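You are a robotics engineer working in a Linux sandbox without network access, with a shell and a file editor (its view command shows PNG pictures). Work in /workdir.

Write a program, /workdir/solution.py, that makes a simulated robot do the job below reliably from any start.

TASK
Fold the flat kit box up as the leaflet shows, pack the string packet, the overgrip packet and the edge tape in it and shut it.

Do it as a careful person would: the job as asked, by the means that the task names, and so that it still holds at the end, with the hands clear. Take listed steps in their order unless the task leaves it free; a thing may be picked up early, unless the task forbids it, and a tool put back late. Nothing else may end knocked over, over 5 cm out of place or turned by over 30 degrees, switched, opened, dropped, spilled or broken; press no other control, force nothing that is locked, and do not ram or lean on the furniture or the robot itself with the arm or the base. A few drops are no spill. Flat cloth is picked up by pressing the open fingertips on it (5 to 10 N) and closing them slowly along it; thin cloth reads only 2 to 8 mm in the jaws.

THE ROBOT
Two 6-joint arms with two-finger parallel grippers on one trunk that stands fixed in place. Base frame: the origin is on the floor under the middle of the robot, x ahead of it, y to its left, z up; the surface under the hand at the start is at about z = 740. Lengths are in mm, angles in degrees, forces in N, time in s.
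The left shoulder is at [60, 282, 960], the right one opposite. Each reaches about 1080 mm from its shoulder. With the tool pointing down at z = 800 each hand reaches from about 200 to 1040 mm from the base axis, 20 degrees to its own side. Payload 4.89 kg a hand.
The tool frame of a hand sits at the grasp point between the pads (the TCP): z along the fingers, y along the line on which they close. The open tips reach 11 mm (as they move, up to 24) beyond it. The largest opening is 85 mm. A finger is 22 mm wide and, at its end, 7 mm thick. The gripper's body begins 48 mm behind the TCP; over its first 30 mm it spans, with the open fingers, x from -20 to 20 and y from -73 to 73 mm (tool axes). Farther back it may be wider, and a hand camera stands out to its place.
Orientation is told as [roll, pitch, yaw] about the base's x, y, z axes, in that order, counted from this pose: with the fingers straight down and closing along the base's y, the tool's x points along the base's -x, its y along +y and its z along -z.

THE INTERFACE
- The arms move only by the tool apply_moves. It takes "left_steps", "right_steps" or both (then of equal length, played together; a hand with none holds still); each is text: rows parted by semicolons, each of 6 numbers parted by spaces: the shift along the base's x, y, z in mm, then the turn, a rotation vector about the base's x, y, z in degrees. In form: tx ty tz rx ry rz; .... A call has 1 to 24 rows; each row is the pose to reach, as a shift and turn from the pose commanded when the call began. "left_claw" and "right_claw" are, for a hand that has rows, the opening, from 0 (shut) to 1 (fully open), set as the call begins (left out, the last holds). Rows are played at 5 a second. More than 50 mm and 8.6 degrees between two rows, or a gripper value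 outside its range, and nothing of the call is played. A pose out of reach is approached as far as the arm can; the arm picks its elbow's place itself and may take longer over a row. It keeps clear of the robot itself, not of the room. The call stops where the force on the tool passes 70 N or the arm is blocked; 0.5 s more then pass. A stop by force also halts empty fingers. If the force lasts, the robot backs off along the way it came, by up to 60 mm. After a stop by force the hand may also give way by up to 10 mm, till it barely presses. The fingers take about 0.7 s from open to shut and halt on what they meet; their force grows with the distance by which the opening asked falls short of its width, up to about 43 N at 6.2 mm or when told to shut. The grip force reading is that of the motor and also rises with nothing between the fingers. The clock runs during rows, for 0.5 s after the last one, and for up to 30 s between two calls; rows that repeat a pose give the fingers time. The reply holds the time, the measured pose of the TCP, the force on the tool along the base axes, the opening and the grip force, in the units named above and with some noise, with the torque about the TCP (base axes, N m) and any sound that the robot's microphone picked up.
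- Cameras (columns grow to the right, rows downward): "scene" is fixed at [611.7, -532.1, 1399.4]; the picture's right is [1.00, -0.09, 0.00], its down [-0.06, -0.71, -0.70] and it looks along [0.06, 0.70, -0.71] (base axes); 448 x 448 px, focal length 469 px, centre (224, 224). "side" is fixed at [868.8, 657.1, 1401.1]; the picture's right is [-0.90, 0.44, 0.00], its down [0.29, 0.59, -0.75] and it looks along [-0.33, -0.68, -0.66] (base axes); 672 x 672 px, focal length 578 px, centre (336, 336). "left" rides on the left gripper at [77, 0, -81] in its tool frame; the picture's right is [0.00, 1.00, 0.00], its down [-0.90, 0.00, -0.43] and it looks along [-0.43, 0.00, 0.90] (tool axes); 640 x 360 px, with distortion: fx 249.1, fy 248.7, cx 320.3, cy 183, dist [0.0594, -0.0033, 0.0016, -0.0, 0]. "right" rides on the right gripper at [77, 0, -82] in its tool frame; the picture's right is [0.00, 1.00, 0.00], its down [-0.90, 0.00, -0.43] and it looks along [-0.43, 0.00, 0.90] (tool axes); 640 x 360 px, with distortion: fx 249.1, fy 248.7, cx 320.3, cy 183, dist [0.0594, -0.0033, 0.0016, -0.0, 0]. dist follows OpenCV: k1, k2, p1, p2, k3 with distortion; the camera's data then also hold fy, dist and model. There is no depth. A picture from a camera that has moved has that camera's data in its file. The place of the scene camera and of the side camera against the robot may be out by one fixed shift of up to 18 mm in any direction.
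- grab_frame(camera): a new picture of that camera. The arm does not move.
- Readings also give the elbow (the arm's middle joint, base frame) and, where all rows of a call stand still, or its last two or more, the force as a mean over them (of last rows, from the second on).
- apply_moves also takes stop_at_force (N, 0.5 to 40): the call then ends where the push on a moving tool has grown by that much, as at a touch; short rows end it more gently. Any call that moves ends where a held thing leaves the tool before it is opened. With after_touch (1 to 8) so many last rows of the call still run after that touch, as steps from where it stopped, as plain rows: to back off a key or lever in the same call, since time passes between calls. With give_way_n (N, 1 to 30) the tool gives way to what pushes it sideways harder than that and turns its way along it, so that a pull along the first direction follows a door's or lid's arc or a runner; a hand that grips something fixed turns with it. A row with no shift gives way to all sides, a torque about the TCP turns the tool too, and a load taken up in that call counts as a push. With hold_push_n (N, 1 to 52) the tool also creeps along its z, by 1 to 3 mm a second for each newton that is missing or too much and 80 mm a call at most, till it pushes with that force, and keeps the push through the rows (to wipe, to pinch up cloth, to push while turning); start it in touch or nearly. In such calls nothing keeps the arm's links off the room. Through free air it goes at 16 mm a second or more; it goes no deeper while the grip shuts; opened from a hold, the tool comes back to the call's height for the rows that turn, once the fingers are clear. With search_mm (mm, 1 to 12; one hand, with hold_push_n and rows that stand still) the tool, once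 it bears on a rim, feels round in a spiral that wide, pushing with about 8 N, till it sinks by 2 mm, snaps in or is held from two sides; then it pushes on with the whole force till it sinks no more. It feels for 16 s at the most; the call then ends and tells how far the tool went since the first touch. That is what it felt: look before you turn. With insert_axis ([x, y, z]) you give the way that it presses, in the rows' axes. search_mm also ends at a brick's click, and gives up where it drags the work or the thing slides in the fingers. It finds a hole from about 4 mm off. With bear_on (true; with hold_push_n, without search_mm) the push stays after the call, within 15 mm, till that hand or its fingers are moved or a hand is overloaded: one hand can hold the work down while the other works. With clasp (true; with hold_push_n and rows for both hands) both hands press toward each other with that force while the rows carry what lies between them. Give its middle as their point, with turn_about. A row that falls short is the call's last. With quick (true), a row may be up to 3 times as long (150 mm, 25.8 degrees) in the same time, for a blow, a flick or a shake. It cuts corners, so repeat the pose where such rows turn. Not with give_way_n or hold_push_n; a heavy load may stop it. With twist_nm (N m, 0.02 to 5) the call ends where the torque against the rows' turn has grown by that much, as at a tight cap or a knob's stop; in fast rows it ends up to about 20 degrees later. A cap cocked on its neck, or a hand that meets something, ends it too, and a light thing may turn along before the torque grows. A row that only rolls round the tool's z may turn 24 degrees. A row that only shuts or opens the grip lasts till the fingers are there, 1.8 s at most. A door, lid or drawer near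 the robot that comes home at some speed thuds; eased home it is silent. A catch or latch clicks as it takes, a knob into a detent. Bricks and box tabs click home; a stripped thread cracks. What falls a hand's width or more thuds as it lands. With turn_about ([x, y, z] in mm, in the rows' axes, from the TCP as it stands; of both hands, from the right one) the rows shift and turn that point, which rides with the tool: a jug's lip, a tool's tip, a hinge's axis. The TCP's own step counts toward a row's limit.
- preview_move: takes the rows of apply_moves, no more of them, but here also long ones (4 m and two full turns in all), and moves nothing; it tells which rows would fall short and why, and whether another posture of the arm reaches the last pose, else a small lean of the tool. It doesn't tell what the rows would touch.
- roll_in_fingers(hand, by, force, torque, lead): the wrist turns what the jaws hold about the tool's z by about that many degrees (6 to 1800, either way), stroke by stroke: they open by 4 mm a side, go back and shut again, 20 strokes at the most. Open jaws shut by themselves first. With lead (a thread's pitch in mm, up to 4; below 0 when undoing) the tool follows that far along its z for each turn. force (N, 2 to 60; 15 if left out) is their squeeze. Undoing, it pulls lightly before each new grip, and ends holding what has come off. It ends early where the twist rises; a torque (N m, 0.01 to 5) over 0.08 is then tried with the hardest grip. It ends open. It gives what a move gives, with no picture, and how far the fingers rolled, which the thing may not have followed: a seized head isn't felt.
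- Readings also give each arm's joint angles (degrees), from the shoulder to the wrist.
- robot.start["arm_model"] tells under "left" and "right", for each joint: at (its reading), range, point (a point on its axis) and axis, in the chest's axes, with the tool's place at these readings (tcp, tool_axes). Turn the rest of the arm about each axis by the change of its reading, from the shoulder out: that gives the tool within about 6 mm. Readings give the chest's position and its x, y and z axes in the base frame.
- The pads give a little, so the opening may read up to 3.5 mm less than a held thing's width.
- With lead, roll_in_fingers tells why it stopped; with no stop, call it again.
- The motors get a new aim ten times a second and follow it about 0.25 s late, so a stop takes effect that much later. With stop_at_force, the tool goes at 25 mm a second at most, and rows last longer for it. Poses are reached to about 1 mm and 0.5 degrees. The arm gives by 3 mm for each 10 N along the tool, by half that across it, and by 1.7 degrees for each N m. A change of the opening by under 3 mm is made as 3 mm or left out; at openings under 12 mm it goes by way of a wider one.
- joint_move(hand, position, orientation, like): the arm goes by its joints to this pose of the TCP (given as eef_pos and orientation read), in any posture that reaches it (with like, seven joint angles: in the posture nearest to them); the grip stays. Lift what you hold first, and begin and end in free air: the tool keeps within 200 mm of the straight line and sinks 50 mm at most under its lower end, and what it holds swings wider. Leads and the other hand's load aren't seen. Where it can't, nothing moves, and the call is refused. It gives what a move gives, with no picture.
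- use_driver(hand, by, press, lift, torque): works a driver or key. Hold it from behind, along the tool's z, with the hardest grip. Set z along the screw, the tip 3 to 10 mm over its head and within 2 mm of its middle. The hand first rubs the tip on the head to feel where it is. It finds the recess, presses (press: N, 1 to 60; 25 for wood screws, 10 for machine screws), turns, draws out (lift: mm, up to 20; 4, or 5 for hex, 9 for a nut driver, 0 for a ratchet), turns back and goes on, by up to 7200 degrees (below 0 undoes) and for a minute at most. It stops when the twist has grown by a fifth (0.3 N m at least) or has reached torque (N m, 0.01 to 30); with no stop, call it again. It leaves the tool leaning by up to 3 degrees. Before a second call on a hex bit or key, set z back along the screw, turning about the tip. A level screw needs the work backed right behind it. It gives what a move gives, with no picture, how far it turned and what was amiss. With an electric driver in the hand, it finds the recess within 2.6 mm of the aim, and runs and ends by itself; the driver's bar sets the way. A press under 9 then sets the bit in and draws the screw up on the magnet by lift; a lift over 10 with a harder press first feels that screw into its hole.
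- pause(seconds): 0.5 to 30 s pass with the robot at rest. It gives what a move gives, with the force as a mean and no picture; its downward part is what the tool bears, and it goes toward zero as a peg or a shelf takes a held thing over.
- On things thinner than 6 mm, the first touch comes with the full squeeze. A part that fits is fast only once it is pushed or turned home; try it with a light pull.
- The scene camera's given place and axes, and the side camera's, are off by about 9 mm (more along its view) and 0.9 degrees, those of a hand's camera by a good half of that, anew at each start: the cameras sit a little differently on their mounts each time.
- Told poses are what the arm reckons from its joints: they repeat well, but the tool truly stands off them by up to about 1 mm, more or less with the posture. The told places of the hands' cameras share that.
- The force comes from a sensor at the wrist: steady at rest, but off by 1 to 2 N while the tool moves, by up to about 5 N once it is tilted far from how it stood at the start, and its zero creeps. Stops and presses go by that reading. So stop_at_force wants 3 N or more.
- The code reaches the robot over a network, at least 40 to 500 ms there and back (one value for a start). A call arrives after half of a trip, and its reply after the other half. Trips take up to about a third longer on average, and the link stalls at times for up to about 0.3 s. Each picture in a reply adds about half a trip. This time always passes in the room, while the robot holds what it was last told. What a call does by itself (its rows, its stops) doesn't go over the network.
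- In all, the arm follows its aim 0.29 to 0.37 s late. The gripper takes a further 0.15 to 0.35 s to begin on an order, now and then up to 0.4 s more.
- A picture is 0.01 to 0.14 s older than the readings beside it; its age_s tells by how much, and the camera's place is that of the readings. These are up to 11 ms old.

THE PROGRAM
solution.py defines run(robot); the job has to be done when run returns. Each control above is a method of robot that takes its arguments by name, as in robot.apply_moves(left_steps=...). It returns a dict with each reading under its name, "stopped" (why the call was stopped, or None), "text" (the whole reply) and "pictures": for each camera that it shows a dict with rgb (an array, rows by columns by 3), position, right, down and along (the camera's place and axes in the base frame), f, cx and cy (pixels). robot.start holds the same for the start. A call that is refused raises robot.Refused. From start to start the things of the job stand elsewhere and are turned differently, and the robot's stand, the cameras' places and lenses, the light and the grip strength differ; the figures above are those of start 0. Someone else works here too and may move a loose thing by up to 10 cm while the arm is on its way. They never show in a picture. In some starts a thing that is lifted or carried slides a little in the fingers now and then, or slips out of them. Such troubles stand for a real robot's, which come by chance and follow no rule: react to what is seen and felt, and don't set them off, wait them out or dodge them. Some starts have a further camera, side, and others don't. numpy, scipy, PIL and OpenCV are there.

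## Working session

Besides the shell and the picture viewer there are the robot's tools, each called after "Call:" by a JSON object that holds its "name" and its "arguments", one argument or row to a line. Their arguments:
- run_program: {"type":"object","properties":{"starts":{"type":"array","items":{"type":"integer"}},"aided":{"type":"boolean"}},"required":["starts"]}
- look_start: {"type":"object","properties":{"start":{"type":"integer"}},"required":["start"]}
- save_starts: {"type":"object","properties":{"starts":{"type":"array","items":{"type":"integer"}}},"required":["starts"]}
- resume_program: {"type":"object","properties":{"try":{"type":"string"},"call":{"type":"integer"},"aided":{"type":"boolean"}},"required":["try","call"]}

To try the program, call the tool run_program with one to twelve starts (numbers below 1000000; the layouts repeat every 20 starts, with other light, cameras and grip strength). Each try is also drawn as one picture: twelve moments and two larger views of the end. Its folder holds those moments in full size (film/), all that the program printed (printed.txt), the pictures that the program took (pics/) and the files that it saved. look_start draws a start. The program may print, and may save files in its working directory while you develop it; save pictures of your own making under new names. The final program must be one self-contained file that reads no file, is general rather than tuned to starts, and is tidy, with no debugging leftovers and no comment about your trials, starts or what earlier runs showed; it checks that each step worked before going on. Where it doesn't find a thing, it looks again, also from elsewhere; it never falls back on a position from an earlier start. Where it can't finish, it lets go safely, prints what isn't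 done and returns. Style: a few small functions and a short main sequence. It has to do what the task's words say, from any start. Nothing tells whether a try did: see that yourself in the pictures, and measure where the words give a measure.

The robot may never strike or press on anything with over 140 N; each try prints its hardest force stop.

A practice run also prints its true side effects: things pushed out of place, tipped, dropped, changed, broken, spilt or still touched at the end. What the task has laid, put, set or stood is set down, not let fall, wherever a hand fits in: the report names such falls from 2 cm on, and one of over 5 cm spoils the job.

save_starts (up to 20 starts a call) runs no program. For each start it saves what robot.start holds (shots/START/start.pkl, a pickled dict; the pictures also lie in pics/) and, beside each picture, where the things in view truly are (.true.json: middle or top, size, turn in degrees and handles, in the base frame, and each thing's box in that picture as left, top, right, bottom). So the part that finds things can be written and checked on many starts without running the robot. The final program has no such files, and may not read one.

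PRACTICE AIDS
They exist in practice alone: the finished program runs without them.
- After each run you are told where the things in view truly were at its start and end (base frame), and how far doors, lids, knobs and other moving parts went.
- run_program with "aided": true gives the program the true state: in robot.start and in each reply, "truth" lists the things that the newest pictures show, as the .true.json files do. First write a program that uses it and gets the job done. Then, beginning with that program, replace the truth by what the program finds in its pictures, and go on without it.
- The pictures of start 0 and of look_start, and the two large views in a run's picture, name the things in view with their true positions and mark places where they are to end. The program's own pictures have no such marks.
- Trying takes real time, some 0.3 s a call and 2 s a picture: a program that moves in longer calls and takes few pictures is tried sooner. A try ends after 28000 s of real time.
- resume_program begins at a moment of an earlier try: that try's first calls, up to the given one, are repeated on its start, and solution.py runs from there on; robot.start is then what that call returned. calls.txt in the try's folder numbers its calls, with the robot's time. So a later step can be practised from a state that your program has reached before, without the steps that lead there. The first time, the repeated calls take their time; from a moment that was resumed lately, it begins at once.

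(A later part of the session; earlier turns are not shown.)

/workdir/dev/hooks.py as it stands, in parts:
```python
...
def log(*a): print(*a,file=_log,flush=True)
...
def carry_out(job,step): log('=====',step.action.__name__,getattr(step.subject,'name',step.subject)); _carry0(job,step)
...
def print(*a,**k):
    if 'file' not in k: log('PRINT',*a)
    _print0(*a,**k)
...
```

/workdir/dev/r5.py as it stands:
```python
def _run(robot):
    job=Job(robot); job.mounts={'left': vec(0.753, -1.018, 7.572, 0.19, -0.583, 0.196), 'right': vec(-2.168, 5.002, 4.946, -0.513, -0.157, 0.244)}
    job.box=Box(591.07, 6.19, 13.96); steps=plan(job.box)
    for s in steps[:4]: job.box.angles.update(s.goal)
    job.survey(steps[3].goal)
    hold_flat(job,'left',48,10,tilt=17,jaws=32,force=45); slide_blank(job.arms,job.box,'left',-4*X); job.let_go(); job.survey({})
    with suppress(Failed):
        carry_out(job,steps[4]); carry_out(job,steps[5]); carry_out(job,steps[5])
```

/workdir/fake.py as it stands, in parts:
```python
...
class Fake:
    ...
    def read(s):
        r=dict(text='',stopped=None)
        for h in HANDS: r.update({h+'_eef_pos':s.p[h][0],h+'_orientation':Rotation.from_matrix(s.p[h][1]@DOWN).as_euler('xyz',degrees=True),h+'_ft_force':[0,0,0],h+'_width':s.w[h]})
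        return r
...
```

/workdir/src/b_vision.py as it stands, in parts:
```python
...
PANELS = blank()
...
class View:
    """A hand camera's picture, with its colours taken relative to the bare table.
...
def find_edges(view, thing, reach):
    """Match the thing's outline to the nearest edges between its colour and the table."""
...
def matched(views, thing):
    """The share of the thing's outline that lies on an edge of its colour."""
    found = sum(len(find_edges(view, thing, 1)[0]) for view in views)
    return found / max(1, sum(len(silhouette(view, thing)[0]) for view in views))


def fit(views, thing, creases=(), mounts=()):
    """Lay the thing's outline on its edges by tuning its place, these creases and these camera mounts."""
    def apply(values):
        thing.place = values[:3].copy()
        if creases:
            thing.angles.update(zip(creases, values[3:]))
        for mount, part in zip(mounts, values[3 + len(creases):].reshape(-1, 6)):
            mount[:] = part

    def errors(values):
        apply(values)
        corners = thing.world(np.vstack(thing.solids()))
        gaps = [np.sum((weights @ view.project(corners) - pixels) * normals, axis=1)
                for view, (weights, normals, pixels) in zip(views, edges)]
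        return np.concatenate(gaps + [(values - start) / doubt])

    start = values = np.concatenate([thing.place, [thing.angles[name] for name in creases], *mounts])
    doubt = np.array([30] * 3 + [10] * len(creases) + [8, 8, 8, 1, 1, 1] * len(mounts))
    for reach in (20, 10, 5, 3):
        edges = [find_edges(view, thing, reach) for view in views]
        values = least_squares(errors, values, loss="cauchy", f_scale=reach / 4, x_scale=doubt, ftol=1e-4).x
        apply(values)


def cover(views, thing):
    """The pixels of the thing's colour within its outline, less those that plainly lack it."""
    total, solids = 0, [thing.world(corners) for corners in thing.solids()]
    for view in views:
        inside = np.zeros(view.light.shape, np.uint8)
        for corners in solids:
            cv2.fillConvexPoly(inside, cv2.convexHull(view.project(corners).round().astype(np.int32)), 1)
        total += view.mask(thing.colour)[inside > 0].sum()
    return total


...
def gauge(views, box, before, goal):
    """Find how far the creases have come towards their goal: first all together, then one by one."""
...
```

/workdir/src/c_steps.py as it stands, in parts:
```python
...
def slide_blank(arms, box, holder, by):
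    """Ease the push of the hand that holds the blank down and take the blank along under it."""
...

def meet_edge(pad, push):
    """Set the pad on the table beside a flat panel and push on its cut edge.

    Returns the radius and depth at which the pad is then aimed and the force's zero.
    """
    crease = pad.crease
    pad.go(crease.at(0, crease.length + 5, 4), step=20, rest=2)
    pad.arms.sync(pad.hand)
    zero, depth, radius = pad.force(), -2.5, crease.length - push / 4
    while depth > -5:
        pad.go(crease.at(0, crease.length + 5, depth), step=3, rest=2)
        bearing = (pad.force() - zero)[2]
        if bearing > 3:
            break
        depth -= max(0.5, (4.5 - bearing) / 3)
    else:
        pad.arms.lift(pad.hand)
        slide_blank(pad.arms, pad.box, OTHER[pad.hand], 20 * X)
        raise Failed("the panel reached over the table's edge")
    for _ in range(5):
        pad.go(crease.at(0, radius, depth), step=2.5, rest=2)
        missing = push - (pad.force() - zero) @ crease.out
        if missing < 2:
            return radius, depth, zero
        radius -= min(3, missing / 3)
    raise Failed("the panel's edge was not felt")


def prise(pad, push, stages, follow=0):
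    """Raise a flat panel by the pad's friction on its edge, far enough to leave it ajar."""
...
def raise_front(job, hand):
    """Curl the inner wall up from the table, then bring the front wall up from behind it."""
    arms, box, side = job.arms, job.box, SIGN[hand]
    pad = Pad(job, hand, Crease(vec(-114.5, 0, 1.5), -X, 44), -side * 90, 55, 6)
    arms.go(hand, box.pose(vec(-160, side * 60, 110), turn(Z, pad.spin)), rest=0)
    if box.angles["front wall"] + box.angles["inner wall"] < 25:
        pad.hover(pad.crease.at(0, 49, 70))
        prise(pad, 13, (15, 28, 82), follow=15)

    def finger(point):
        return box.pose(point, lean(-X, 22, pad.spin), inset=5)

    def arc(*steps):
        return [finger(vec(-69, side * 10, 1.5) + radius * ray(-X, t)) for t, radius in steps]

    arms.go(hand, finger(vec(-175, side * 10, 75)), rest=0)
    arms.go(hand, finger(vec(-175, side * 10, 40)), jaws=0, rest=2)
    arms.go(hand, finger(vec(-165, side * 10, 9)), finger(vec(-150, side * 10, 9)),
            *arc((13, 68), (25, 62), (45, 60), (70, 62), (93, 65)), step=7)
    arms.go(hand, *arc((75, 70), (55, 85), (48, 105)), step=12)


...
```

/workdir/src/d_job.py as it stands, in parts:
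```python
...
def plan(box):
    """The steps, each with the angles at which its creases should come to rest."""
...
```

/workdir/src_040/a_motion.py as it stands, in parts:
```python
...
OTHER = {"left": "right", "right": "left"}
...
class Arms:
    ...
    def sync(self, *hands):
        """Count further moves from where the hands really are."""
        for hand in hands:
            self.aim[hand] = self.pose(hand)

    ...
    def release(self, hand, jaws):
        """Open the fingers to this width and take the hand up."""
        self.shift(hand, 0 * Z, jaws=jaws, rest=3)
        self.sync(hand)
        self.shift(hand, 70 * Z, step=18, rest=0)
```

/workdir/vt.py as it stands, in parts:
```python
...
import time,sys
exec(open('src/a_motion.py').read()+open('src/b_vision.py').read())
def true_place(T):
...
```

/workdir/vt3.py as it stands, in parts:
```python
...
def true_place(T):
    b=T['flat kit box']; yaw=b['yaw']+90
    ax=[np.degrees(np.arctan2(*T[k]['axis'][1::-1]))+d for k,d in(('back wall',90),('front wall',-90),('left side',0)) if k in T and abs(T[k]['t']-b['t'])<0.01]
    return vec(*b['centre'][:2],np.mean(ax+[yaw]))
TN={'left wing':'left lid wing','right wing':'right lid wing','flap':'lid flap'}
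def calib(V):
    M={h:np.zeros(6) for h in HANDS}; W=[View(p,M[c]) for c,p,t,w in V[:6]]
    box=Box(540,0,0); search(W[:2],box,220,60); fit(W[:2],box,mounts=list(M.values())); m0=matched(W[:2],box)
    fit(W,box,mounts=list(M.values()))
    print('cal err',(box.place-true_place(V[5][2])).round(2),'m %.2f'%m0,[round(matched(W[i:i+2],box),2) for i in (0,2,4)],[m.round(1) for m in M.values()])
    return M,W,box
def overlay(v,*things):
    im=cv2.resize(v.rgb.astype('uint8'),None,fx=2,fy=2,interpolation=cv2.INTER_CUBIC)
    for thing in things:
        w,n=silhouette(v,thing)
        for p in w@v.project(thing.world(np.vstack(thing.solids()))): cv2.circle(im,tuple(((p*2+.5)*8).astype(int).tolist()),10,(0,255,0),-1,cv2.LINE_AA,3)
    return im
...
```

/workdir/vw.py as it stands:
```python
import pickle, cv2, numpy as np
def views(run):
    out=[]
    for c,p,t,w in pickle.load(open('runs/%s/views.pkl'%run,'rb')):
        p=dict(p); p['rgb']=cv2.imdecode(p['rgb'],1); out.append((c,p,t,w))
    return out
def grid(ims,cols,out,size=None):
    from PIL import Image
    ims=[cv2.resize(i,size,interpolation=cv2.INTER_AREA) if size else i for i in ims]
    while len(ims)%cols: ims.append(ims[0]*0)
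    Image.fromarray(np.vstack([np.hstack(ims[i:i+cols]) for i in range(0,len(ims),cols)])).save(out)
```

View /tmp/g.png

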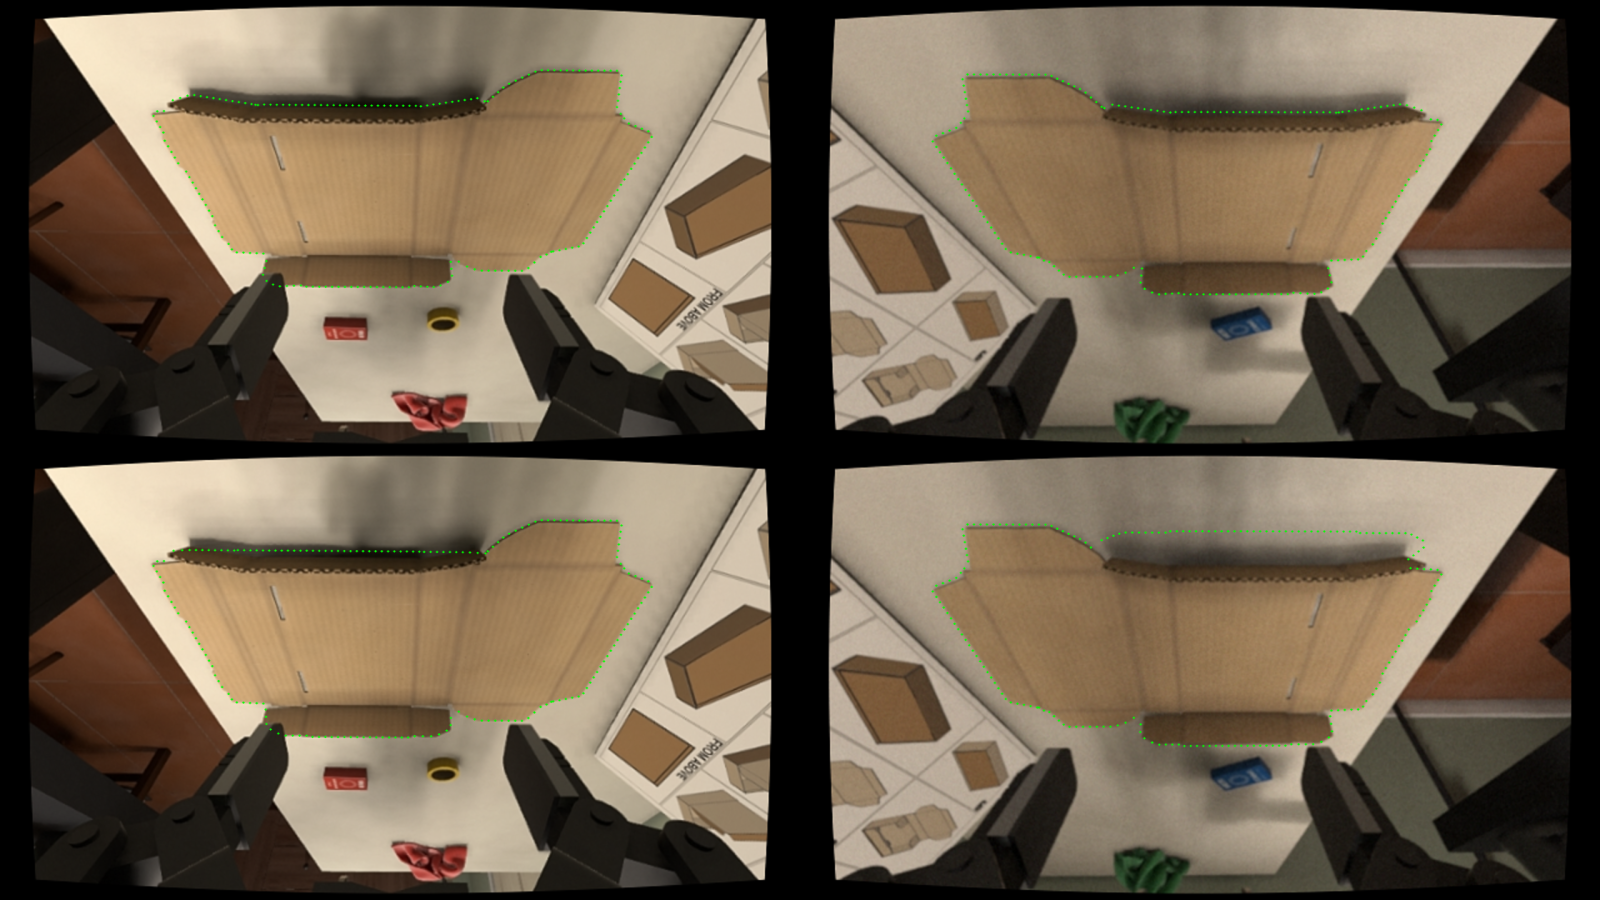

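```bash
cd /workdir && cat > vt11.py <<'EOF'
from vt3 import *
import io,contextlib
for run in ['034_start53','034_start40','033_start24']:
  with contextlib.redirect_stdout(io.StringIO()): V=views(run); M,W,box=calib(V)
  S=[v for v in V[6:] if 'survey' in v[3]]; S=list(zip(S[::2],S[1::2]))
  for k,name in enumerate(('left side','right side')):
    pair=S[k]; vs=[View(p,M[c]) for c,p,_,_ in pair]; T=pair[1][2]; before=dict(box.angles); goal={name:77}
    box.angles.update(goal); fit(vs,box); gauge(vs,box,before,goal); a=box.angles[name]; 
    cs=[int(cover(vs,box)) for t in range(54,100,6) if not box.angles.update({name:t})]; box.angles[name]=a
    fit(vs,box,[name]); print(run,name,'gauge',a,'fit',box.angles[name].round(),np.array(cs)-max(cs),'m %.2f'%matched(vs,box))
EOF
python3 vt11.py
```

```text
034_start53 left side gauge 61.6 fit 62.0 [-978    0 -119 -143  -52  -92 -304 -564] m 0.90
034_start53 right side gauge 77.0 fit 37.0 [-2115  -710   -31   -32     0   -67  -296  -504] m 0.74
034_start40 left side gauge 60 fit 60.0 [-414    0 -281 -313 -304 -470 -731 -908] m 0.86
034_start40 right side gauge 78 fit 63.0 [-1914  -601   -96   -98     0  -128  -335  -620] m 0.83
033_start24 left side gauge 60 fit 62.0 [-513    0 -228 -196 -134 -274 -496 -830] m 0.88
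033_start24 right side gauge 77.0 fit 38.0 [-2231  -828     0   -81   -10   -31  -325  -595] m 0.72
```

```bash
cd /workdir && python3 - <<'EOF'
p='src/b_vision.py'; s=open(p).read()
old=s[s.index("    for reach in (20, 10, 5, 3):\n        edges"):s.index("def cover(")]
new='''    play = np.array([np.inf] * 3 + [10] * len(creases) + [np.inf] * 6 * len(mounts))
    for reach in (20, 10, 5, 3):
        edges = [find_edges(view, thing, reach) for view in views]
        values = least_squares(errors, values, bounds=(start - play, start + play), loss="cauchy",
                               f_scale=reach / 4, x_scale=doubt, ftol=1e-4).x
        apply(values)


'''
s=s.replace(old,new); open(p,'w').write(s)
EOF
export OMP_NUM_THREADS=1; time SRC=src python3 vt10.py '034_*' '033_*' '032_*' | grep -v "raise the left sid \[done\]  {'left side': ([56]" | grep -v '^ *$'
```

```text
034_start40
034_start42
   roll the front wal [done]  {'wall top': (80, 92), 'inner wall': (100, 87)}
034_start46
034_start48
   roll the front wal [done]  {'wall top': (66, 86)}
034_start50
   shut the lid none
034_start53
034_start54
034_start55
033_start21
033_start23
033_start24
033_start25
033_start27
033_start29
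033_start31
033_start32
   shut the lid [done]  {'lid': (82, 95)}
033_start36
033_start37
033_start38
033_start39
032_start22
   shut the lid none
032_start26
   roll the front wal [done]  {'wall top': (92, 80)}
   shut the lid none
032_start28
   shut the lid none
032_start33
032_start34
   shut the lid none
032_start35
real	3m6.196s
user	5m36.946s
sys	0m4.363s
```

```bash
cd /workdir && cat > vt12.py <<'EOF'
from vt3 import *
import io,contextlib,glob,os
from multiprocessing import Pool
def one(run):
  with contextlib.redirect_stdout(io.StringIO()): V=views(run); M,W,box=calib(V)
  P=plan(box); goal=P[-1].goal
  S=[v for v in V[6:] if 'survey' in v[3]]; S=list(zip(S[::2],S[1::2]))
  tr=lambda pair:{n:pair[1][2].get(TN.get(n,n),{'now':0})['now'] for n in PANELS}
  k=next((i for i,p in enumerate(S) if tr(p)['lid']>60),None)
  if k is None: return ''
  pair=S[k]; vs=[View(p,M[c]) for c,p,_,_ in pair]; before=tr(S[k-1]); t=tr(pair)
  box.place=true_place(pair[1][2]); box.angles.update(before); box.angles.update(goal)
  f=lambda a:'%.0f+%.0f=%.0f'%(a['back wall'],a['lid'],a['back wall']+a['lid'])
  fit(vs,box); gauge(vs,box,before,goal); g=f(box.angles); fit(vs,box,list(goal))
  return '%s true %s gauge %s fit %s m %.2f'%(run,f(t),g,f(box.angles),matched(vs,box))
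with Pool(2) as p: print('\n'.join(filter(None,p.map(one,[os.path.basename(r) for r in sorted(glob.glob('runs/03[234]_*'))]))))
EOF
OMP_NUM_THREADS=1 python3 vt12.py
```

```text
032_start33 true 87+92=179 gauge 90+91=181 fit 86+93=179 m 0.99
032_start35 true 87+88=175 gauge 90+84=174 fit 88+87=175 m 0.99
033_start21 true 87+92=179 gauge 90+91=181 fit 87+91=178 m 0.90
033_start23 true 87+93=180 gauge 90+91=181 fit 88+91=179 m 0.98
033_start24 true 90+93=183 gauge 90+96=186 fit 90+105=194 m 0.99
033_start25 true 87+96=183 gauge 90+102=192 fit 87+104=191 m 0.98
033_start27 true 87+92=179 gauge 90+91=181 fit 88+91=179 m 0.93
033_start29 true 87+92=179 gauge 90+102=192 fit 85+106=192 m 0.96
033_start31 true 87+94=181 gauge 90+91=181 fit 88+91=179 m 0.99
033_start32 true 88+95=183 gauge 90+91=181 fit 86+82=168 m 0.81
033_start36 true 87+93=180 gauge 90+90=180 fit 86+93=178 m 0.99
033_start37 true 87+95=183 gauge 90+91=181 fit 88+90=178 m 0.94
033_start38 true 87+94=181 gauge 90+91=181 fit 87+91=178 m 0.99
033_start39 true 88+94=183 gauge 90+91=181 fit 89+89=178 m 0.99
034_start40 true 87+93=180 gauge 90+91=181 fit 87+93=180 m 0.97
034_start42 true 87+94=181 gauge 90+91=181 fit 84+94=178 m 0.92
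034_start46 true 87+94=181 gauge 90+91=181 fit 89+90=179 m 0.97
034_start48 true 87+93=180 gauge 90+91=181 fit 88+90=178 m 0.98
034_start53 true 87+92=179 gauge 90+90=180 fit 87+92=178 m 0.93
034_start54 true 87+93=180 gauge 90+91=181 fit 87+91=179 m 1.00
034_start55 true 87+93=180 gauge 90+91=181 fit 88+90=179 m 0.96
```

```bash
cd /workdir && cat > vt13.py <<'EOF'
from vt3 import *
run='033_start32'
V=views(run); M,W,box=calib(V)
P=plan(box); goal=P[-1].goal
S=[v for v in V[6:] if 'survey' in v[3]]; S=list(zip(S[::2],S[1::2]))
tr=lambda pair:{n:pair[1][2].get(TN.get(n,n),{'now':0})['now'] for n in PANELS}
k=next((i for i,p in enumerate(S) if tr(p)['lid']>60),None)
pair=S[k]; vs=[View(p,M[c]) for c,p,_,_ in pair]; before=tr(S[k-1]); t=tr(pair)
box.place=true_place(pair[1][2]); box.angles.update(before); box.angles.update(goal)
fit(vs,box); gauge(vs,box,before,goal); print(box.place,{k:round(box.angles[k]) for k in goal},matched(vs,box),cover(vs,box)); ims=[overlay(v,box) for v in vs]
fit(vs,box,list(goal)); print(box.place,{k:round(box.angles[k]) for k in goal},matched(vs,box),cover(vs,box)); ims+=[overlay(v,box) for v in vs]
grid([i[100:620,250:1030] for i in ims],2,'/tmp/g.png',(780,520))
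EOF
python3 vt13.py; grep SURVEY runs/033_start32/log.txt | tail -2
```

```text
cal err [-0.83 -0.23  0.05] m 0.78 [0.78, 0.61, 1.0] [array([ 2. , -1.7,  5.4, -0.1, -0.1,  0.2]), array([-4.8,  8.1,  0.5, -0.3,  0.1,  0.5])]
[ 4.53557401e+02 -4.74039524e+01  2.04665052e-01] {'back wall': 90, 'lid': 91, 'flap': 88, 'left wing': 90, 'right wing': 90} 0.9933993399339934 35526.0
[ 4.53362637e+02 -4.74726334e+01  1.67853392e-01] {'back wall': 86, 'lid': 82, 'flap': 88, 'left wing': 91, 'right wing': 90} 0.8123249299719888 33354.0
SURVEY t662 [452.1 -46.7   0. ] err [-0.9  0.3] 0.0 m 0.74 
SURVEY t714 [ 4.525e+02 -4.800e+01  2.000e-01] err [-1.5 -1. ] 0.2 m 0.97 BW=85/88 LID=94/95 FL=88/83 LW=89/92 RW=90/93
```

View /tmp/g.png

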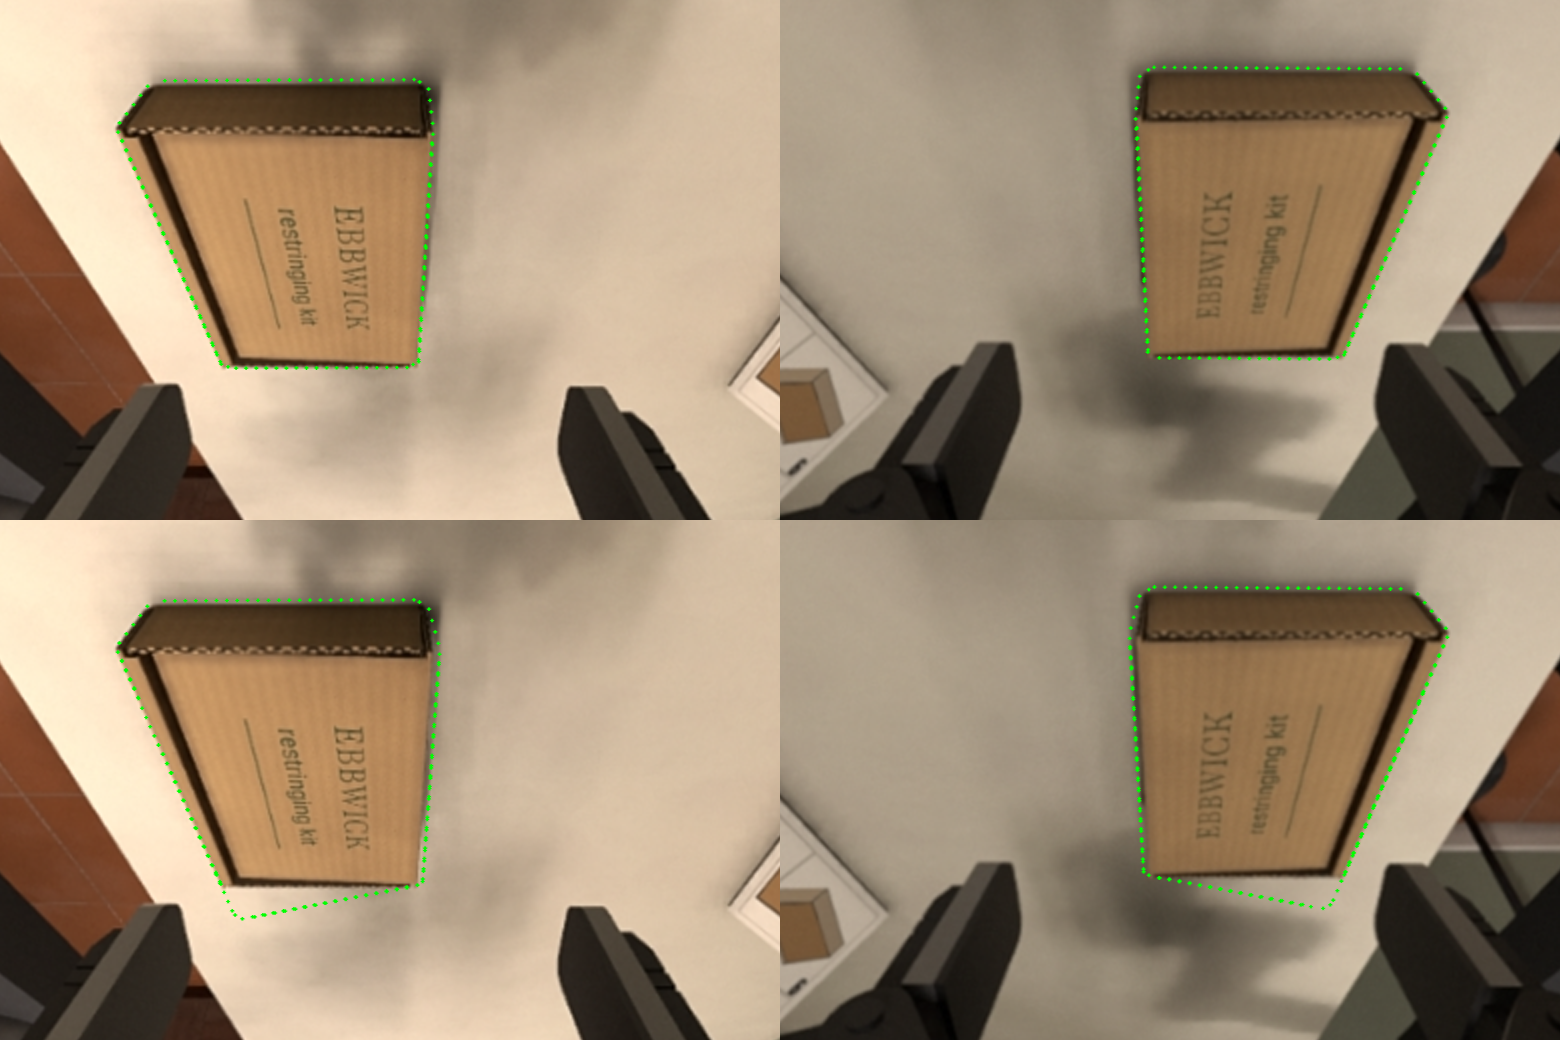

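```bash
cd /workdir && python3 - <<'EOF'
p='src/b_vision.py'; s=open(p).read()
old=s[s.index("    play = np.array("):s.index("def cover(")]
new='''    share = matched(views, thing)
    for reach in (20, 10, 5, 3):
        edges = [find_edges(view, thing, reach) for view in views]
        values = least_squares(errors, values, loss="cauchy", f_scale=reach / 4, x_scale=doubt, ftol=1e-4).x
        apply(values)
    if matched(views, thing) < share - 0.03:
        apply(start)


'''
s=s.replace(old,new); open(p,'w').write(s)
EOF
export OMP_NUM_THREADS=1; python3 vt12.py; time SRC=src python3 vt10.py '034_*' '033_*' '032_*' | grep -v "raise the left sid \[done\]  {'left side': ([56]" | grep -v '^ *$' | grep -v "lid none" | tr '\n' ' ' | sed 's/  */ /g'
```

```text
032_start33 true 87+92=179 gauge 90+91=181 fit 86+93=179 m 0.99
032_start35 true 87+88=175 gauge 90+84=174 fit 88+87=175 m 0.99
033_start21 true 87+92=179 gauge 90+91=181 fit 90+91=181 m 0.95
033_start23 true 87+93=180 gauge 90+91=181 fit 88+91=179 m 0.98
033_start24 true 90+93=183 gauge 90+96=186 fit 90+105=194 m 0.99
033_start25 true 87+96=183 gauge 90+102=192 fit 87+103=191 m 0.98
033_start27 true 87+92=179 gauge 90+91=181 fit 88+91=179 m 0.93
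033_start29 true 87+92=179 gauge 90+102=192 fit 85+106=192 m 0.96
033_start31 true 87+94=181 gauge 90+91=181 fit 90+91=181 m 0.99
033_start32 true 88+95=183 gauge 90+91=181 fit 86+93=179 m 0.97
033_start36 true 87+93=180 gauge 90+90=180 fit 86+93=178 m 0.99
033_start37 true 87+95=183 gauge 90+91=181 fit 88+95=183 m 0.93
033_start38 true 87+94=181 gauge 90+91=181 fit 87+91=178 m 0.99
033_start39 true 88+94=183 gauge 90+91=181 fit 89+89=178 m 0.99
034_start40 true 87+93=180 gauge 90+91=181 fit 87+92=179 m 0.97
034_start42 true 87+94=181 gauge 90+91=181 fit 90+91=181 m 0.98
034_start46 true 87+94=181 gauge 90+91=181 fit 89+90=179 m 0.97
034_start48 true 87+93=180 gauge 90+91=181 fit 88+90=178 m 0.98
034_start53 true 87+92=179 gauge 90+91=181 fit 90+91=181 m 1.00
034_start54 true 87+93=180 gauge 90+91=181 fit 87+91=179 m 1.00
034_start55 true 87+93=180 gauge 90+91=181 fit 88+90=179 m 0.96
034_start40 raise the right si [done] {'right side': (63, 76)} 034_start42 raise the right si [done] {'right side': (64, 78)} fold the left ears [not] {'left back ear': (-21, -8)} roll the front wal [done] {'wall top': (80, 92), 'inner wall': (100, 87)} 034_start46 034_start48 roll the front wal [done] {'wall top': (66, 86)} 034_start50 034_start53 034_start54 034_start55 033_start21 033_start23 033_start24 033_start25 033_start27 033_start29 033_start31 033_start32 033_start36 033_start37 033_start38 fold the left ears [not] {'left back ear': (-22, -8)} 033_start39 032_start22 032_start26 032_start28 raise the right si [done] {'right side': (65, 77)} 032_start33 032_start34 032_start35 
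real	2m2.992s
user	3m47.463s
sys	0m2.306s
```

```bash
cd /workdir && ./mk3 dev/hooks.py dev/r5.py
```

```text
(no output)
```

Call:
{"name": "resume_program", "arguments": {
  "try": "040_start65",
  "call": 104,
  "aided": true
}}

```text
start 65: the program ran to its end; ended at 464 s after 110 calls; force stops 0; side effects: none; picture: runs/043_start65/film.png
truly, at the start (base frame, mm): flat kit box middle [592.0, 7.0, 741.0], turned -76.0 degrees; string packet middle [650.0, 298.0, 748.0], turned -78.0 degrees; flat kit box inside top [594.0, 7.0, 743.0], turned -76.0 degrees; overgrip packet middle [587.0, -254.0, 749.0], turned -86.0 degrees; edge tape middle [732.0, -263.0, 749.0], turned -96.0 degrees; flat kit box right front ear middle [530.0, -130.0, 741.0], turned to -0.0 degrees (shut 90.0, open 0.0); flat kit box right side middle [620.0, -108.0, 741.0], turned to 0.0 degrees (shut 90.0, open 0.0); flat kit box left side middle [564.0, 121.0, 741.0], turned to 0.0 degrees (shut 90.0, open 0.0); flat kit box left front ear middle [474.0, 99.0, 741.0], turned to -0.0 degrees (shut 90.0, open 0.0); flat kit box left back ear middle [652.0, 143.0, 741.0], turned to 0.0 degrees (shut 90.0, open 0.0); flat kit box right back ear middle [707.0, -86.0, 741.0], turned to 0.0 degrees (shut 90.0, open 0.0); flat kit box front wall middle [504.0, -15.0, 741.0], turned to -0.0 degrees (shut 90.0, open 0.0); flat kit box wall top middle [480.0, -21.0, 741.0], turned to -0.0 degrees (shut 90.0, open 0.0); flat kit box inner wall middle [456.0, -27.0, 741.0], turned to -0.0 degrees (shut 90.0, open 0.0); flat kit box left lid wing middle [740.0, 154.0, 741.0], turned to 0.0 degrees (shut 90.0, open 0.0); flat kit box back wall middle [680.0, 28.0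, 741.0], turned to -0.0 degrees (shut 90.0, open 0.0)
truly, at the end (base frame, mm): flat kit box middle [526.0, -14.0, 741.0], turned -76.0 degrees; string packet middle [650.0, 298.0, 748.0], turned -78.0 degrees; flat kit box inside top [528.0, -13.0, 743.0], turned -76.0 degrees; overgrip packet middle [587.0, -254.0, 749.0], turned -86.0 degrees; edge tape middle [732.0, -263.0, 749.0], turned -96.0 degrees; flat kit box left back ear middle [573.0, 72.0, 763.0], turned to 89.2 degrees (shut 90.0, open 0.0); flat kit box right back ear middle [607.0, -68.0, 763.0], turned to 89.6 degrees (shut 90.0, open 0.0); flat kit box left side middle [503.0, 81.0, 763.0], turned to 89.1 degrees (shut 90.0, open 0.0); flat kit box right side middle [549.0, -108.0, 763.0], turned to 88.9 degrees (shut 90.0, open 0.0); flat kit box left front ear middle [445.0, 39.0, 763.0], turned to 89.5 degrees (shut 90.0, open 0.0); flat kit box right front ear middle [479.0, -97.0, 764.0], turned to 89.5 degrees (shut 90.0, open 0.0); flat kit box wall top middle [462.0, -29.0, 785.0], turned to 78.1 degrees (shut 90.0, open 0.0); flat kit box back wall middle [614.0, 8.0, 741.0], turned to -0.0 degrees (shut 90.0, open 0.0); flat kit box inner wall middle [466.0, -28.0, 765.0], turned to 100.7 degrees (shut 90.0, open 0.0); flat kit box left lid wing middle [674.0, 134.0, 742.0], turned to 0.0 degrees (shut 90.0, open 0.0); flat kit box right lid wing middle [726.0, -76.0, 742.0], turned to 0.0 degrees (shut 90.0, open 0.0)
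truly, parts that move: flat kit box right front ear turns from 90 (shut) to 0 (open) degrees: -0 at the start, -0 to 94.6 on the way, 89.5 at the end; flat kit box right side turns from 90 (shut) to 0 (open) degrees: 0 at the start, 0 to 89.2 on the way, 88.9 at the end; flat kit box left side turns from 90 (shut) to 0 (open) degrees: 0 at the start, 0 to 89.2 on the way, 89.1 at the end; flat kit box left front ear turns from 90 (shut) to 0 (open) degrees: -0 at the start, -0 to 93.4 on the way, 89.5 at the end; flat kit box left back ear turns from 90 (shut) to 0 (open) degrees: 0 at the start, 0 to 89.5 on the way, 89.2 at the end; flat kit box right back ear turns from 90 (shut) to 0 (open) degrees: 0 at the start, 0 to 89.9 on the way, 89.6 at the end; flat kit box front wall turns from 90 (shut) to 0 (open) degrees: -0 at the start, -0.2 to 90.6 on the way, 89.5 at the end; flat kit box wall top turns from 90 (shut) to 0 (open) degrees: -0 at the start, -0 to 84.2 on the way, 78.1 at the end
Trouble with 'roll the front wall and lock its tabs': the panel reached over the table's edge
```

```bash
cd /workdir && grep -E "meet_edge|slide_blank|PRINT|SURVEY|HEARD" runs/043_start65/log.txt | cut -c1-170; cat > /tmp/d.py <<'EOF'
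import pickle,glob,numpy as np,collections
import sys; sys.path.insert(0,'/workdir')
out=collections.defaultdict(list)
for f in sorted(glob.glob('/workdir/runs/03[234]_*/log.txt')):
    step=None; seq=[]
    for l in list(open(f))+['=====  end']:
        if l.startswith('meet_edge') or l.startswith('prise'):
            if l.startswith('meet_edge'):
                p=l.split('(')[1].split(')')[0].split(); F=l.split('F(')[1].split(')')[0].split(); seq.append(([float(x) for x in p],[float(x) for x in F]))
        elif seq:
            z0=seq[0][1][2]; depth=-2.5
            for p,F in seq[1:]:
                b=F[2]-z0
                if b>3: break
                depth-=max(0.5,(4.5-b)/3)
            out[step].append(round(depth,1)); seq=[]
        if l.startswith('====='): step=l.split()[1]
for k,v in out.items(): print(k,sorted(v))
EOF
python3 /tmp/d.py
```

```text
SURVEY t247 [591.9   6.   13.9] err [-1.1  0.2] 0.0 m 0.83 RFE=91/89 RBE=97/90
slide_blank t261 l(48.0 9.5 5.7) F(0.5 -0.4 10.8) w32 | 
slide_blank t264 l(45.0 10.5 5.6) F(3.4 -0.9 11.4) w32 | box(591.0 7.0 13.9)
SURVEY t272 [589.6   6.7  13.9] err [-0.4 -0.2] -0.0 m 0.82 
meet_edge<prise t292 r(-135.8 -0.3 8.7) F(0.4 -0.2 -0.3) w55 | 
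meet_edge<prise t294 r(-136.2 -0.5 1.4) F(0.1 0.3 0.0) w55 | 
meet_edge<prise t296 r(-135.8 0.2 0.2) F(0.1 0.2 1.5) w55 | 
meet_edge<prise t298 r(-135.7 0.2 0.2) F(0.3 0.1 1.6) w55 | 
lift<meet_edge t299 r(-135.9 0.3 19.3) F(-0.1 -0.9 -0.5) w55 | 
lift<meet_edge t301 r(-135.9 0.5 73.6) F(0.1 -0.7 -0.4) w55 | 
slide_blank<meet_edge t305 l(48.6 9.5 5.6) F(-3.7 3.4 11.6) w32 | box(593.0 7.0 13.5)
slide_blank<meet_edge t305 l(48.6 9.5 5.6) F(-3.7 3.4 11.6) w32 | 
slide_blank<meet_edge t308 l(67.9 4.7 5.7) F(-4.9 2.6 12.6) w33 | box(607.0 6.0 13.3)
PRINT Trouble with 'roll the front wall and lock its tabs': the panel reached over the table's edge
SURVEY t324 [606.7   5.4  13.6] err [-0.5 -0.5] 0.3 m 0.90 FW=-1/0 WT=2/0 IW=1/-0 LS=81/79 RS=76/79
meet_edge<prise t344 r(-136.5 -0.0 8.6) F(0.4 -0.3 -0.5) w55 | 
meet_edge<prise t346 r(-135.5 0.3 3.8) F(-1.2 -0.2 4.2) w56 | 
meet_edge<prise t348 r(-129.7 -0.1 3.4) F(-6.8 -0.6 4.8) w56 | 
meet_edge<prise t350 r(-129.0 0.1 3.6) F(-11.9 0.1 6.0) w57 | 
   HEARD : click, click
SURVEY t426 [607.1   5.2  13.8] err [-1.  -0.6] 0.5 m 1.00 FW=91/89 WT=78/82 IW=100/96 LS=91/89 RS=89/89
SURVEY t445 [566.7  -4.7  13.7] err [-1.4 -0.3] 0.5 m 0.99 
SURVEY t463 [525.4 -14.1  14.1] err [-0.6  0.1] 0.1 m 0.81 
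fold_side [-3.8, -3.8, -3.7, -3.7, -3.6, -3.5, -3.5, -3.5, -3.3, -3.2, -3.2, -3.2, -3.1, -3.1, -3.1, -3.0, -3.0, -2.5, -2.5, -2.5, -2.5, -2.5, -2.5, -2.5, -2.5, -2.5, -2.5, -2.5, -2.5, -2.5, -2.5, -2.5, -2.5, -2.5, -2.5, -2.5, -2.5, -2.5, -2.5, -2.5, -2.5, -2.5, -2.5, -2.5, -2.5, -2.5, -2.5, -2.5, -2.5, -2.5, -2.5, -2.5]
fold_front [-3.5, -3.0, -3.0, -3.0, -2.5, -2.5, -2.5, -2.5, -2.5, -2.5, -2.5, -2.5, -2.5, -2.5, -2.5, -2.5, -2.5, -2.5, -2.5, -2.5, -2.5, -2.5, -2.5, -2.5, -2.5, -2.5]
fold_wing [-3.9, -3.6, -3.6, -3.5, -3.2, -3.2, -3.2, -3.2, -3.2, -3.2, -3.2, -3.1, -3.1, -3.1, -3.0, -3.0, -3.0, -2.5, -2.5, -2.5, -2.5, -2.5, -2.5, -2.5, -2.5, -2.5, -2.5, -2.5, -2.5, -2.5, -2.5, -2.5, -2.5, -2.5, -2.5, -2.5, -2.5, -2.5, -2.5, -2.5, -2.5, -2.5, -2.5, -2.5, -2.5, -2.5, -2.5, -2.5, -2.5, -2.5, -2.5, -2.5]
fold_flap [-4.2, -4.0, -4.0, -3.9, -3.8, -3.8, -3.8, -3.6, -3.6, -3.5, -3.3, -3.3, -3.3, -3.3, -3.3, -3.3, -3.2, -3.2, -3.0, -2.5, -2.5, -2.5, -2.5, -2.5, -2.5, -2.5]
```

```bash
cd /workdir && cp src_040/c_steps.py src/c_steps.py && python3 - <<'EOF'
p='src/c_steps.py'; s=open(p).read()
s=s.replace('''def meet_edge(pad, push):''','''def slide_blank(job, holder, by):
    """Ease the push of the hand that holds the blank down and take the blank along under it."""
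    for shift in (0 * X, by):
        job.arms.sync(holder)
        job.arms.shift(holder, shift, step=3, rest=5, hold_push_n=12, insert_axis=[0, 0, -1])
    job.box.place[:2] += by[:2]


def meet_edge(pad, push):''')
s=s.replace('''    """Curl the inner wall up from the table, then bring the front wall up from behind it."""
''','''    """Curl the inner wall up from the table, then bring the front wall up from behind it.

    The pad gets no hold on an edge that lies at the table's rim, so after a miss the blank is moved in.
    """
''')
s=s.replace('''        prise(pad, 13, (15, 28, 82), follow=15)
''','''        try:
            prise(pad, 13, (15, 28, 82), follow=15)
        except Failed:
            arms.release(hand, 65)
            slide_blank(job, OTHER[hand], 20 * X)
            raise
''')
open(p,'w').write(s)
p='dev/r5.py'; s=open(p).read()
s=s.replace("slide_blank(job.arms,job.box,'left',-4*X)","slide_blank(job,'left',-4*X)").replace("carry_out(job,steps[5]); carry_out(job,steps[5])","carry_out(job,steps[5])")
open(p,'w').write(s)
EOF
diff -r src_040 src; ./mk3 dev/hooks.py dev/r5.py
```

```text
diff -r src_040/b_vision.py src/b_vision.py
206a207
>     share = matched(views, thing)
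210a212,213
>     if matched(views, thing) < share - 0.03:
>         apply(start)
241c244
< def gauge(views, box, goal):
---
> def gauge(views, box, before, goal):
250c253,254
<     choose([{name: share * angle for name, angle in goal.items()} for share in np.linspace(0, 1, 11)], goal)
---
>     choose([{name: before[name] + share * (angle - before[name]) for name, angle in goal.items()}
>             for share in np.linspace(0, 1, 11)], goal)
diff -r src_040/c_steps.py src/c_steps.py
55a56,63
> def slide_blank(job, holder, by):
>     """Ease the push of the hand that holds the blank down and take the blank along under it."""
>     for shift in (0 * X, by):
>         job.arms.sync(holder)
>         job.arms.shift(holder, shift, step=3, rest=5, hold_push_n=12, insert_axis=[0, 0, -1])
>     job.box.place[:2] += by[:2]
> 
> 
168c176,179
<     """Curl the inner wall up from the table, then bring the front wall up from behind it."""
---
>     """Curl the inner wall up from the table, then bring the front wall up from behind it.
> 
>     The pad gets no hold on an edge that lies at the table's rim, so after a miss the blank is moved in.
>     """
174c185,190
<         prise(pad, 13, (15, 28, 82), follow=15)
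---
>         try:
>             prise(pad, 13, (15, 28, 82), follow=15)
>         except Failed:
>             arms.release(hand, 65)
>             slide_blank(job, OTHER[hand], 20 * X)
>             raise
diff -r src_040/d_job.py src/d_job.py
192c192
<                 gauge(views, box, goal)
---
>                 gauge(views, box, before, goal)
208c208
<             gauge(views, self.box, self.box.loose())
---
>             gauge(views, self.box, self.box.angles, self.box.loose())
```

Call:
{"name": "resume_program", "arguments": {
  "try": "040_start65",
  "call": 104,
  "aided": true
}}

```text
start 65: the program ran to its end; ended at 454 s after 103 calls; force stops 0; side effects: none; picture: runs/044_start65/film.png
truly, at the start (base frame, mm): flat kit box middle [592.0, 7.0, 741.0], turned -76.0 degrees; string packet middle [650.0, 298.0, 748.0], turned -78.0 degrees; flat kit box inside top [594.0, 7.0, 743.0], turned -76.0 degrees; overgrip packet middle [587.0, -254.0, 749.0], turned -86.0 degrees; edge tape middle [732.0, -263.0, 749.0], turned -96.0 degrees; flat kit box right front ear middle [530.0, -130.0, 741.0], turned to -0.0 degrees (shut 90.0, open 0.0); flat kit box right side middle [620.0, -108.0, 741.0], turned to 0.0 degrees (shut 90.0, open 0.0); flat kit box left side middle [564.0, 121.0, 741.0], turned to 0.0 degrees (shut 90.0, open 0.0); flat kit box left front ear middle [474.0, 99.0, 741.0], turned to -0.0 degrees (shut 90.0, open 0.0); flat kit box left back ear middle [652.0, 143.0, 741.0], turned to 0.0 degrees (shut 90.0, open 0.0); flat kit box right back ear middle [707.0, -86.0, 741.0], turned to 0.0 degrees (shut 90.0, open 0.0); flat kit box front wall middle [504.0, -15.0, 741.0], turned to -0.0 degrees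 (shut 90.0, open 0.0); flat kit box wall top middle [480.0, -21.0, 741.0], turned to -0.0 degrees (shut 90.0, open 0.0); flat kit box inner wall middle [456.0, -27.0, 741.0], turned to -0.0 degrees (shut 90.0, open 0.0); flat kit box left lid wing middle [740.0, 154.0, 741.0], turned to 0.0 degrees (shut 90.0, open 0.0); flat kit box back wall middle [680.0, 28.0, 741.0], turned to -0.0 degrees (shut 90.0, open 0.0)
truly, at the end (base frame, mm): flat kit box middle [562.0, -3.0, 742.0], turned -76.0 degrees; string packet middle [650.0, 298.0, 748.0], turned -78.0 degrees; flat kit box inside top [563.0, -3.0, 743.0], turned -76.0 degrees; overgrip packet middle [587.0, -254.0, 749.0], turned -86.0 degrees; edge tape middle [732.0, -263.0, 749.0], turned -96.0 degrees; flat kit box left back ear middle [608.0, 83.0, 763.0], turned to 89.2 degrees (shut 90.0, open 0.0); flat kit box right back ear middle [643.0, -58.0, 763.0], turned to 89.7 degrees (shut 90.0, open 0.0); flat kit box left side middle [539.0, 91.0, 763.0], turned to 89.1 degrees (shut 90.0, open 0.0); flat kit box right side middle [585.0, -97.0, 763.0], turned to 88.9 degrees (shut 90.0, open 0.0); flat kit box left front ear middle [481.0, 49.0, 763.0], turned to 89.5 degrees (shut 90.0, open 0.0); flat kit box right front ear middle [514.0, -87.0, 763.0], turned to 89.5 degrees (shut 90.0, open 0.0); flat kit box wall top middle [498.0, -19.0, 785.0], turned to 80.7 degrees (shut 90.0, open 0.0); flat kit box back wall middle [650.0, 19.0, 742.0], turned to -0.2 degrees (shut 90.0, open 0.0); flat kit box inner wall middle [501.0, -18.0, 765.0], turned to 98.2 degrees (shut 90.0, open 0.0); flat kit box left lid wing middle [710.0, 145.0, 742.0], turned to 0.0 degrees (shut 90.0, open 0.0); flat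 kit box right lid wing middle [761.0, -65.0, 742.0], turned to 0.0 degrees (shut 90.0, open 0.0)
truly, parts that move: flat kit box right front ear turns from 90 (shut) to 0 (open) degrees: -0 at the start, -0 to 93.2 on the way, 89.5 at the end; flat kit box right side turns from 90 (shut) to 0 (open) degrees: 0 at the start, 0 to 89.6 on the way, 88.9 at the end; flat kit box left side turns from 90 (shut) to 0 (open) degrees: 0 at the start, 0 to 89.6 on the way, 89.1 at the end; flat kit box left front ear turns from 90 (shut) to 0 (open) degrees: -0 at the start, -0 to 91.9 on the way, 89.5 at the end; flat kit box left back ear turns from 90 (shut) to 0 (open) degrees: 0 at the start, 0 to 89.5 on the way, 89.2 at the end; flat kit box right back ear turns from 90 (shut) to 0 (open) degrees: 0 at the start, 0 to 89.9 on the way, 89.7 at the end; flat kit box front wall turns from 90 (shut) to 0 (open) degrees: -0 at the start, -0.2 to 90.7 on the way, 89.4 at the end; flat kit box wall top turns from 90 (shut) to 0 (open) degrees: -0 at the start, -0 to 84.6 on the way, 80.7 at the end
Trouble with 'roll the front wall and lock its tabs': the pad slid off the panel's edge
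```

```bash
cd /workdir && ./mk3 && rm -rf src_045 && cp -r src src_045 && grep -nE "open\(|pickle|truth|DEV|log\(" solution.py; wc -l solution.py
```

```text
301:        chroma = -np.diff(np.log(smooth + 4), axis=2)
1145 solution.py
```

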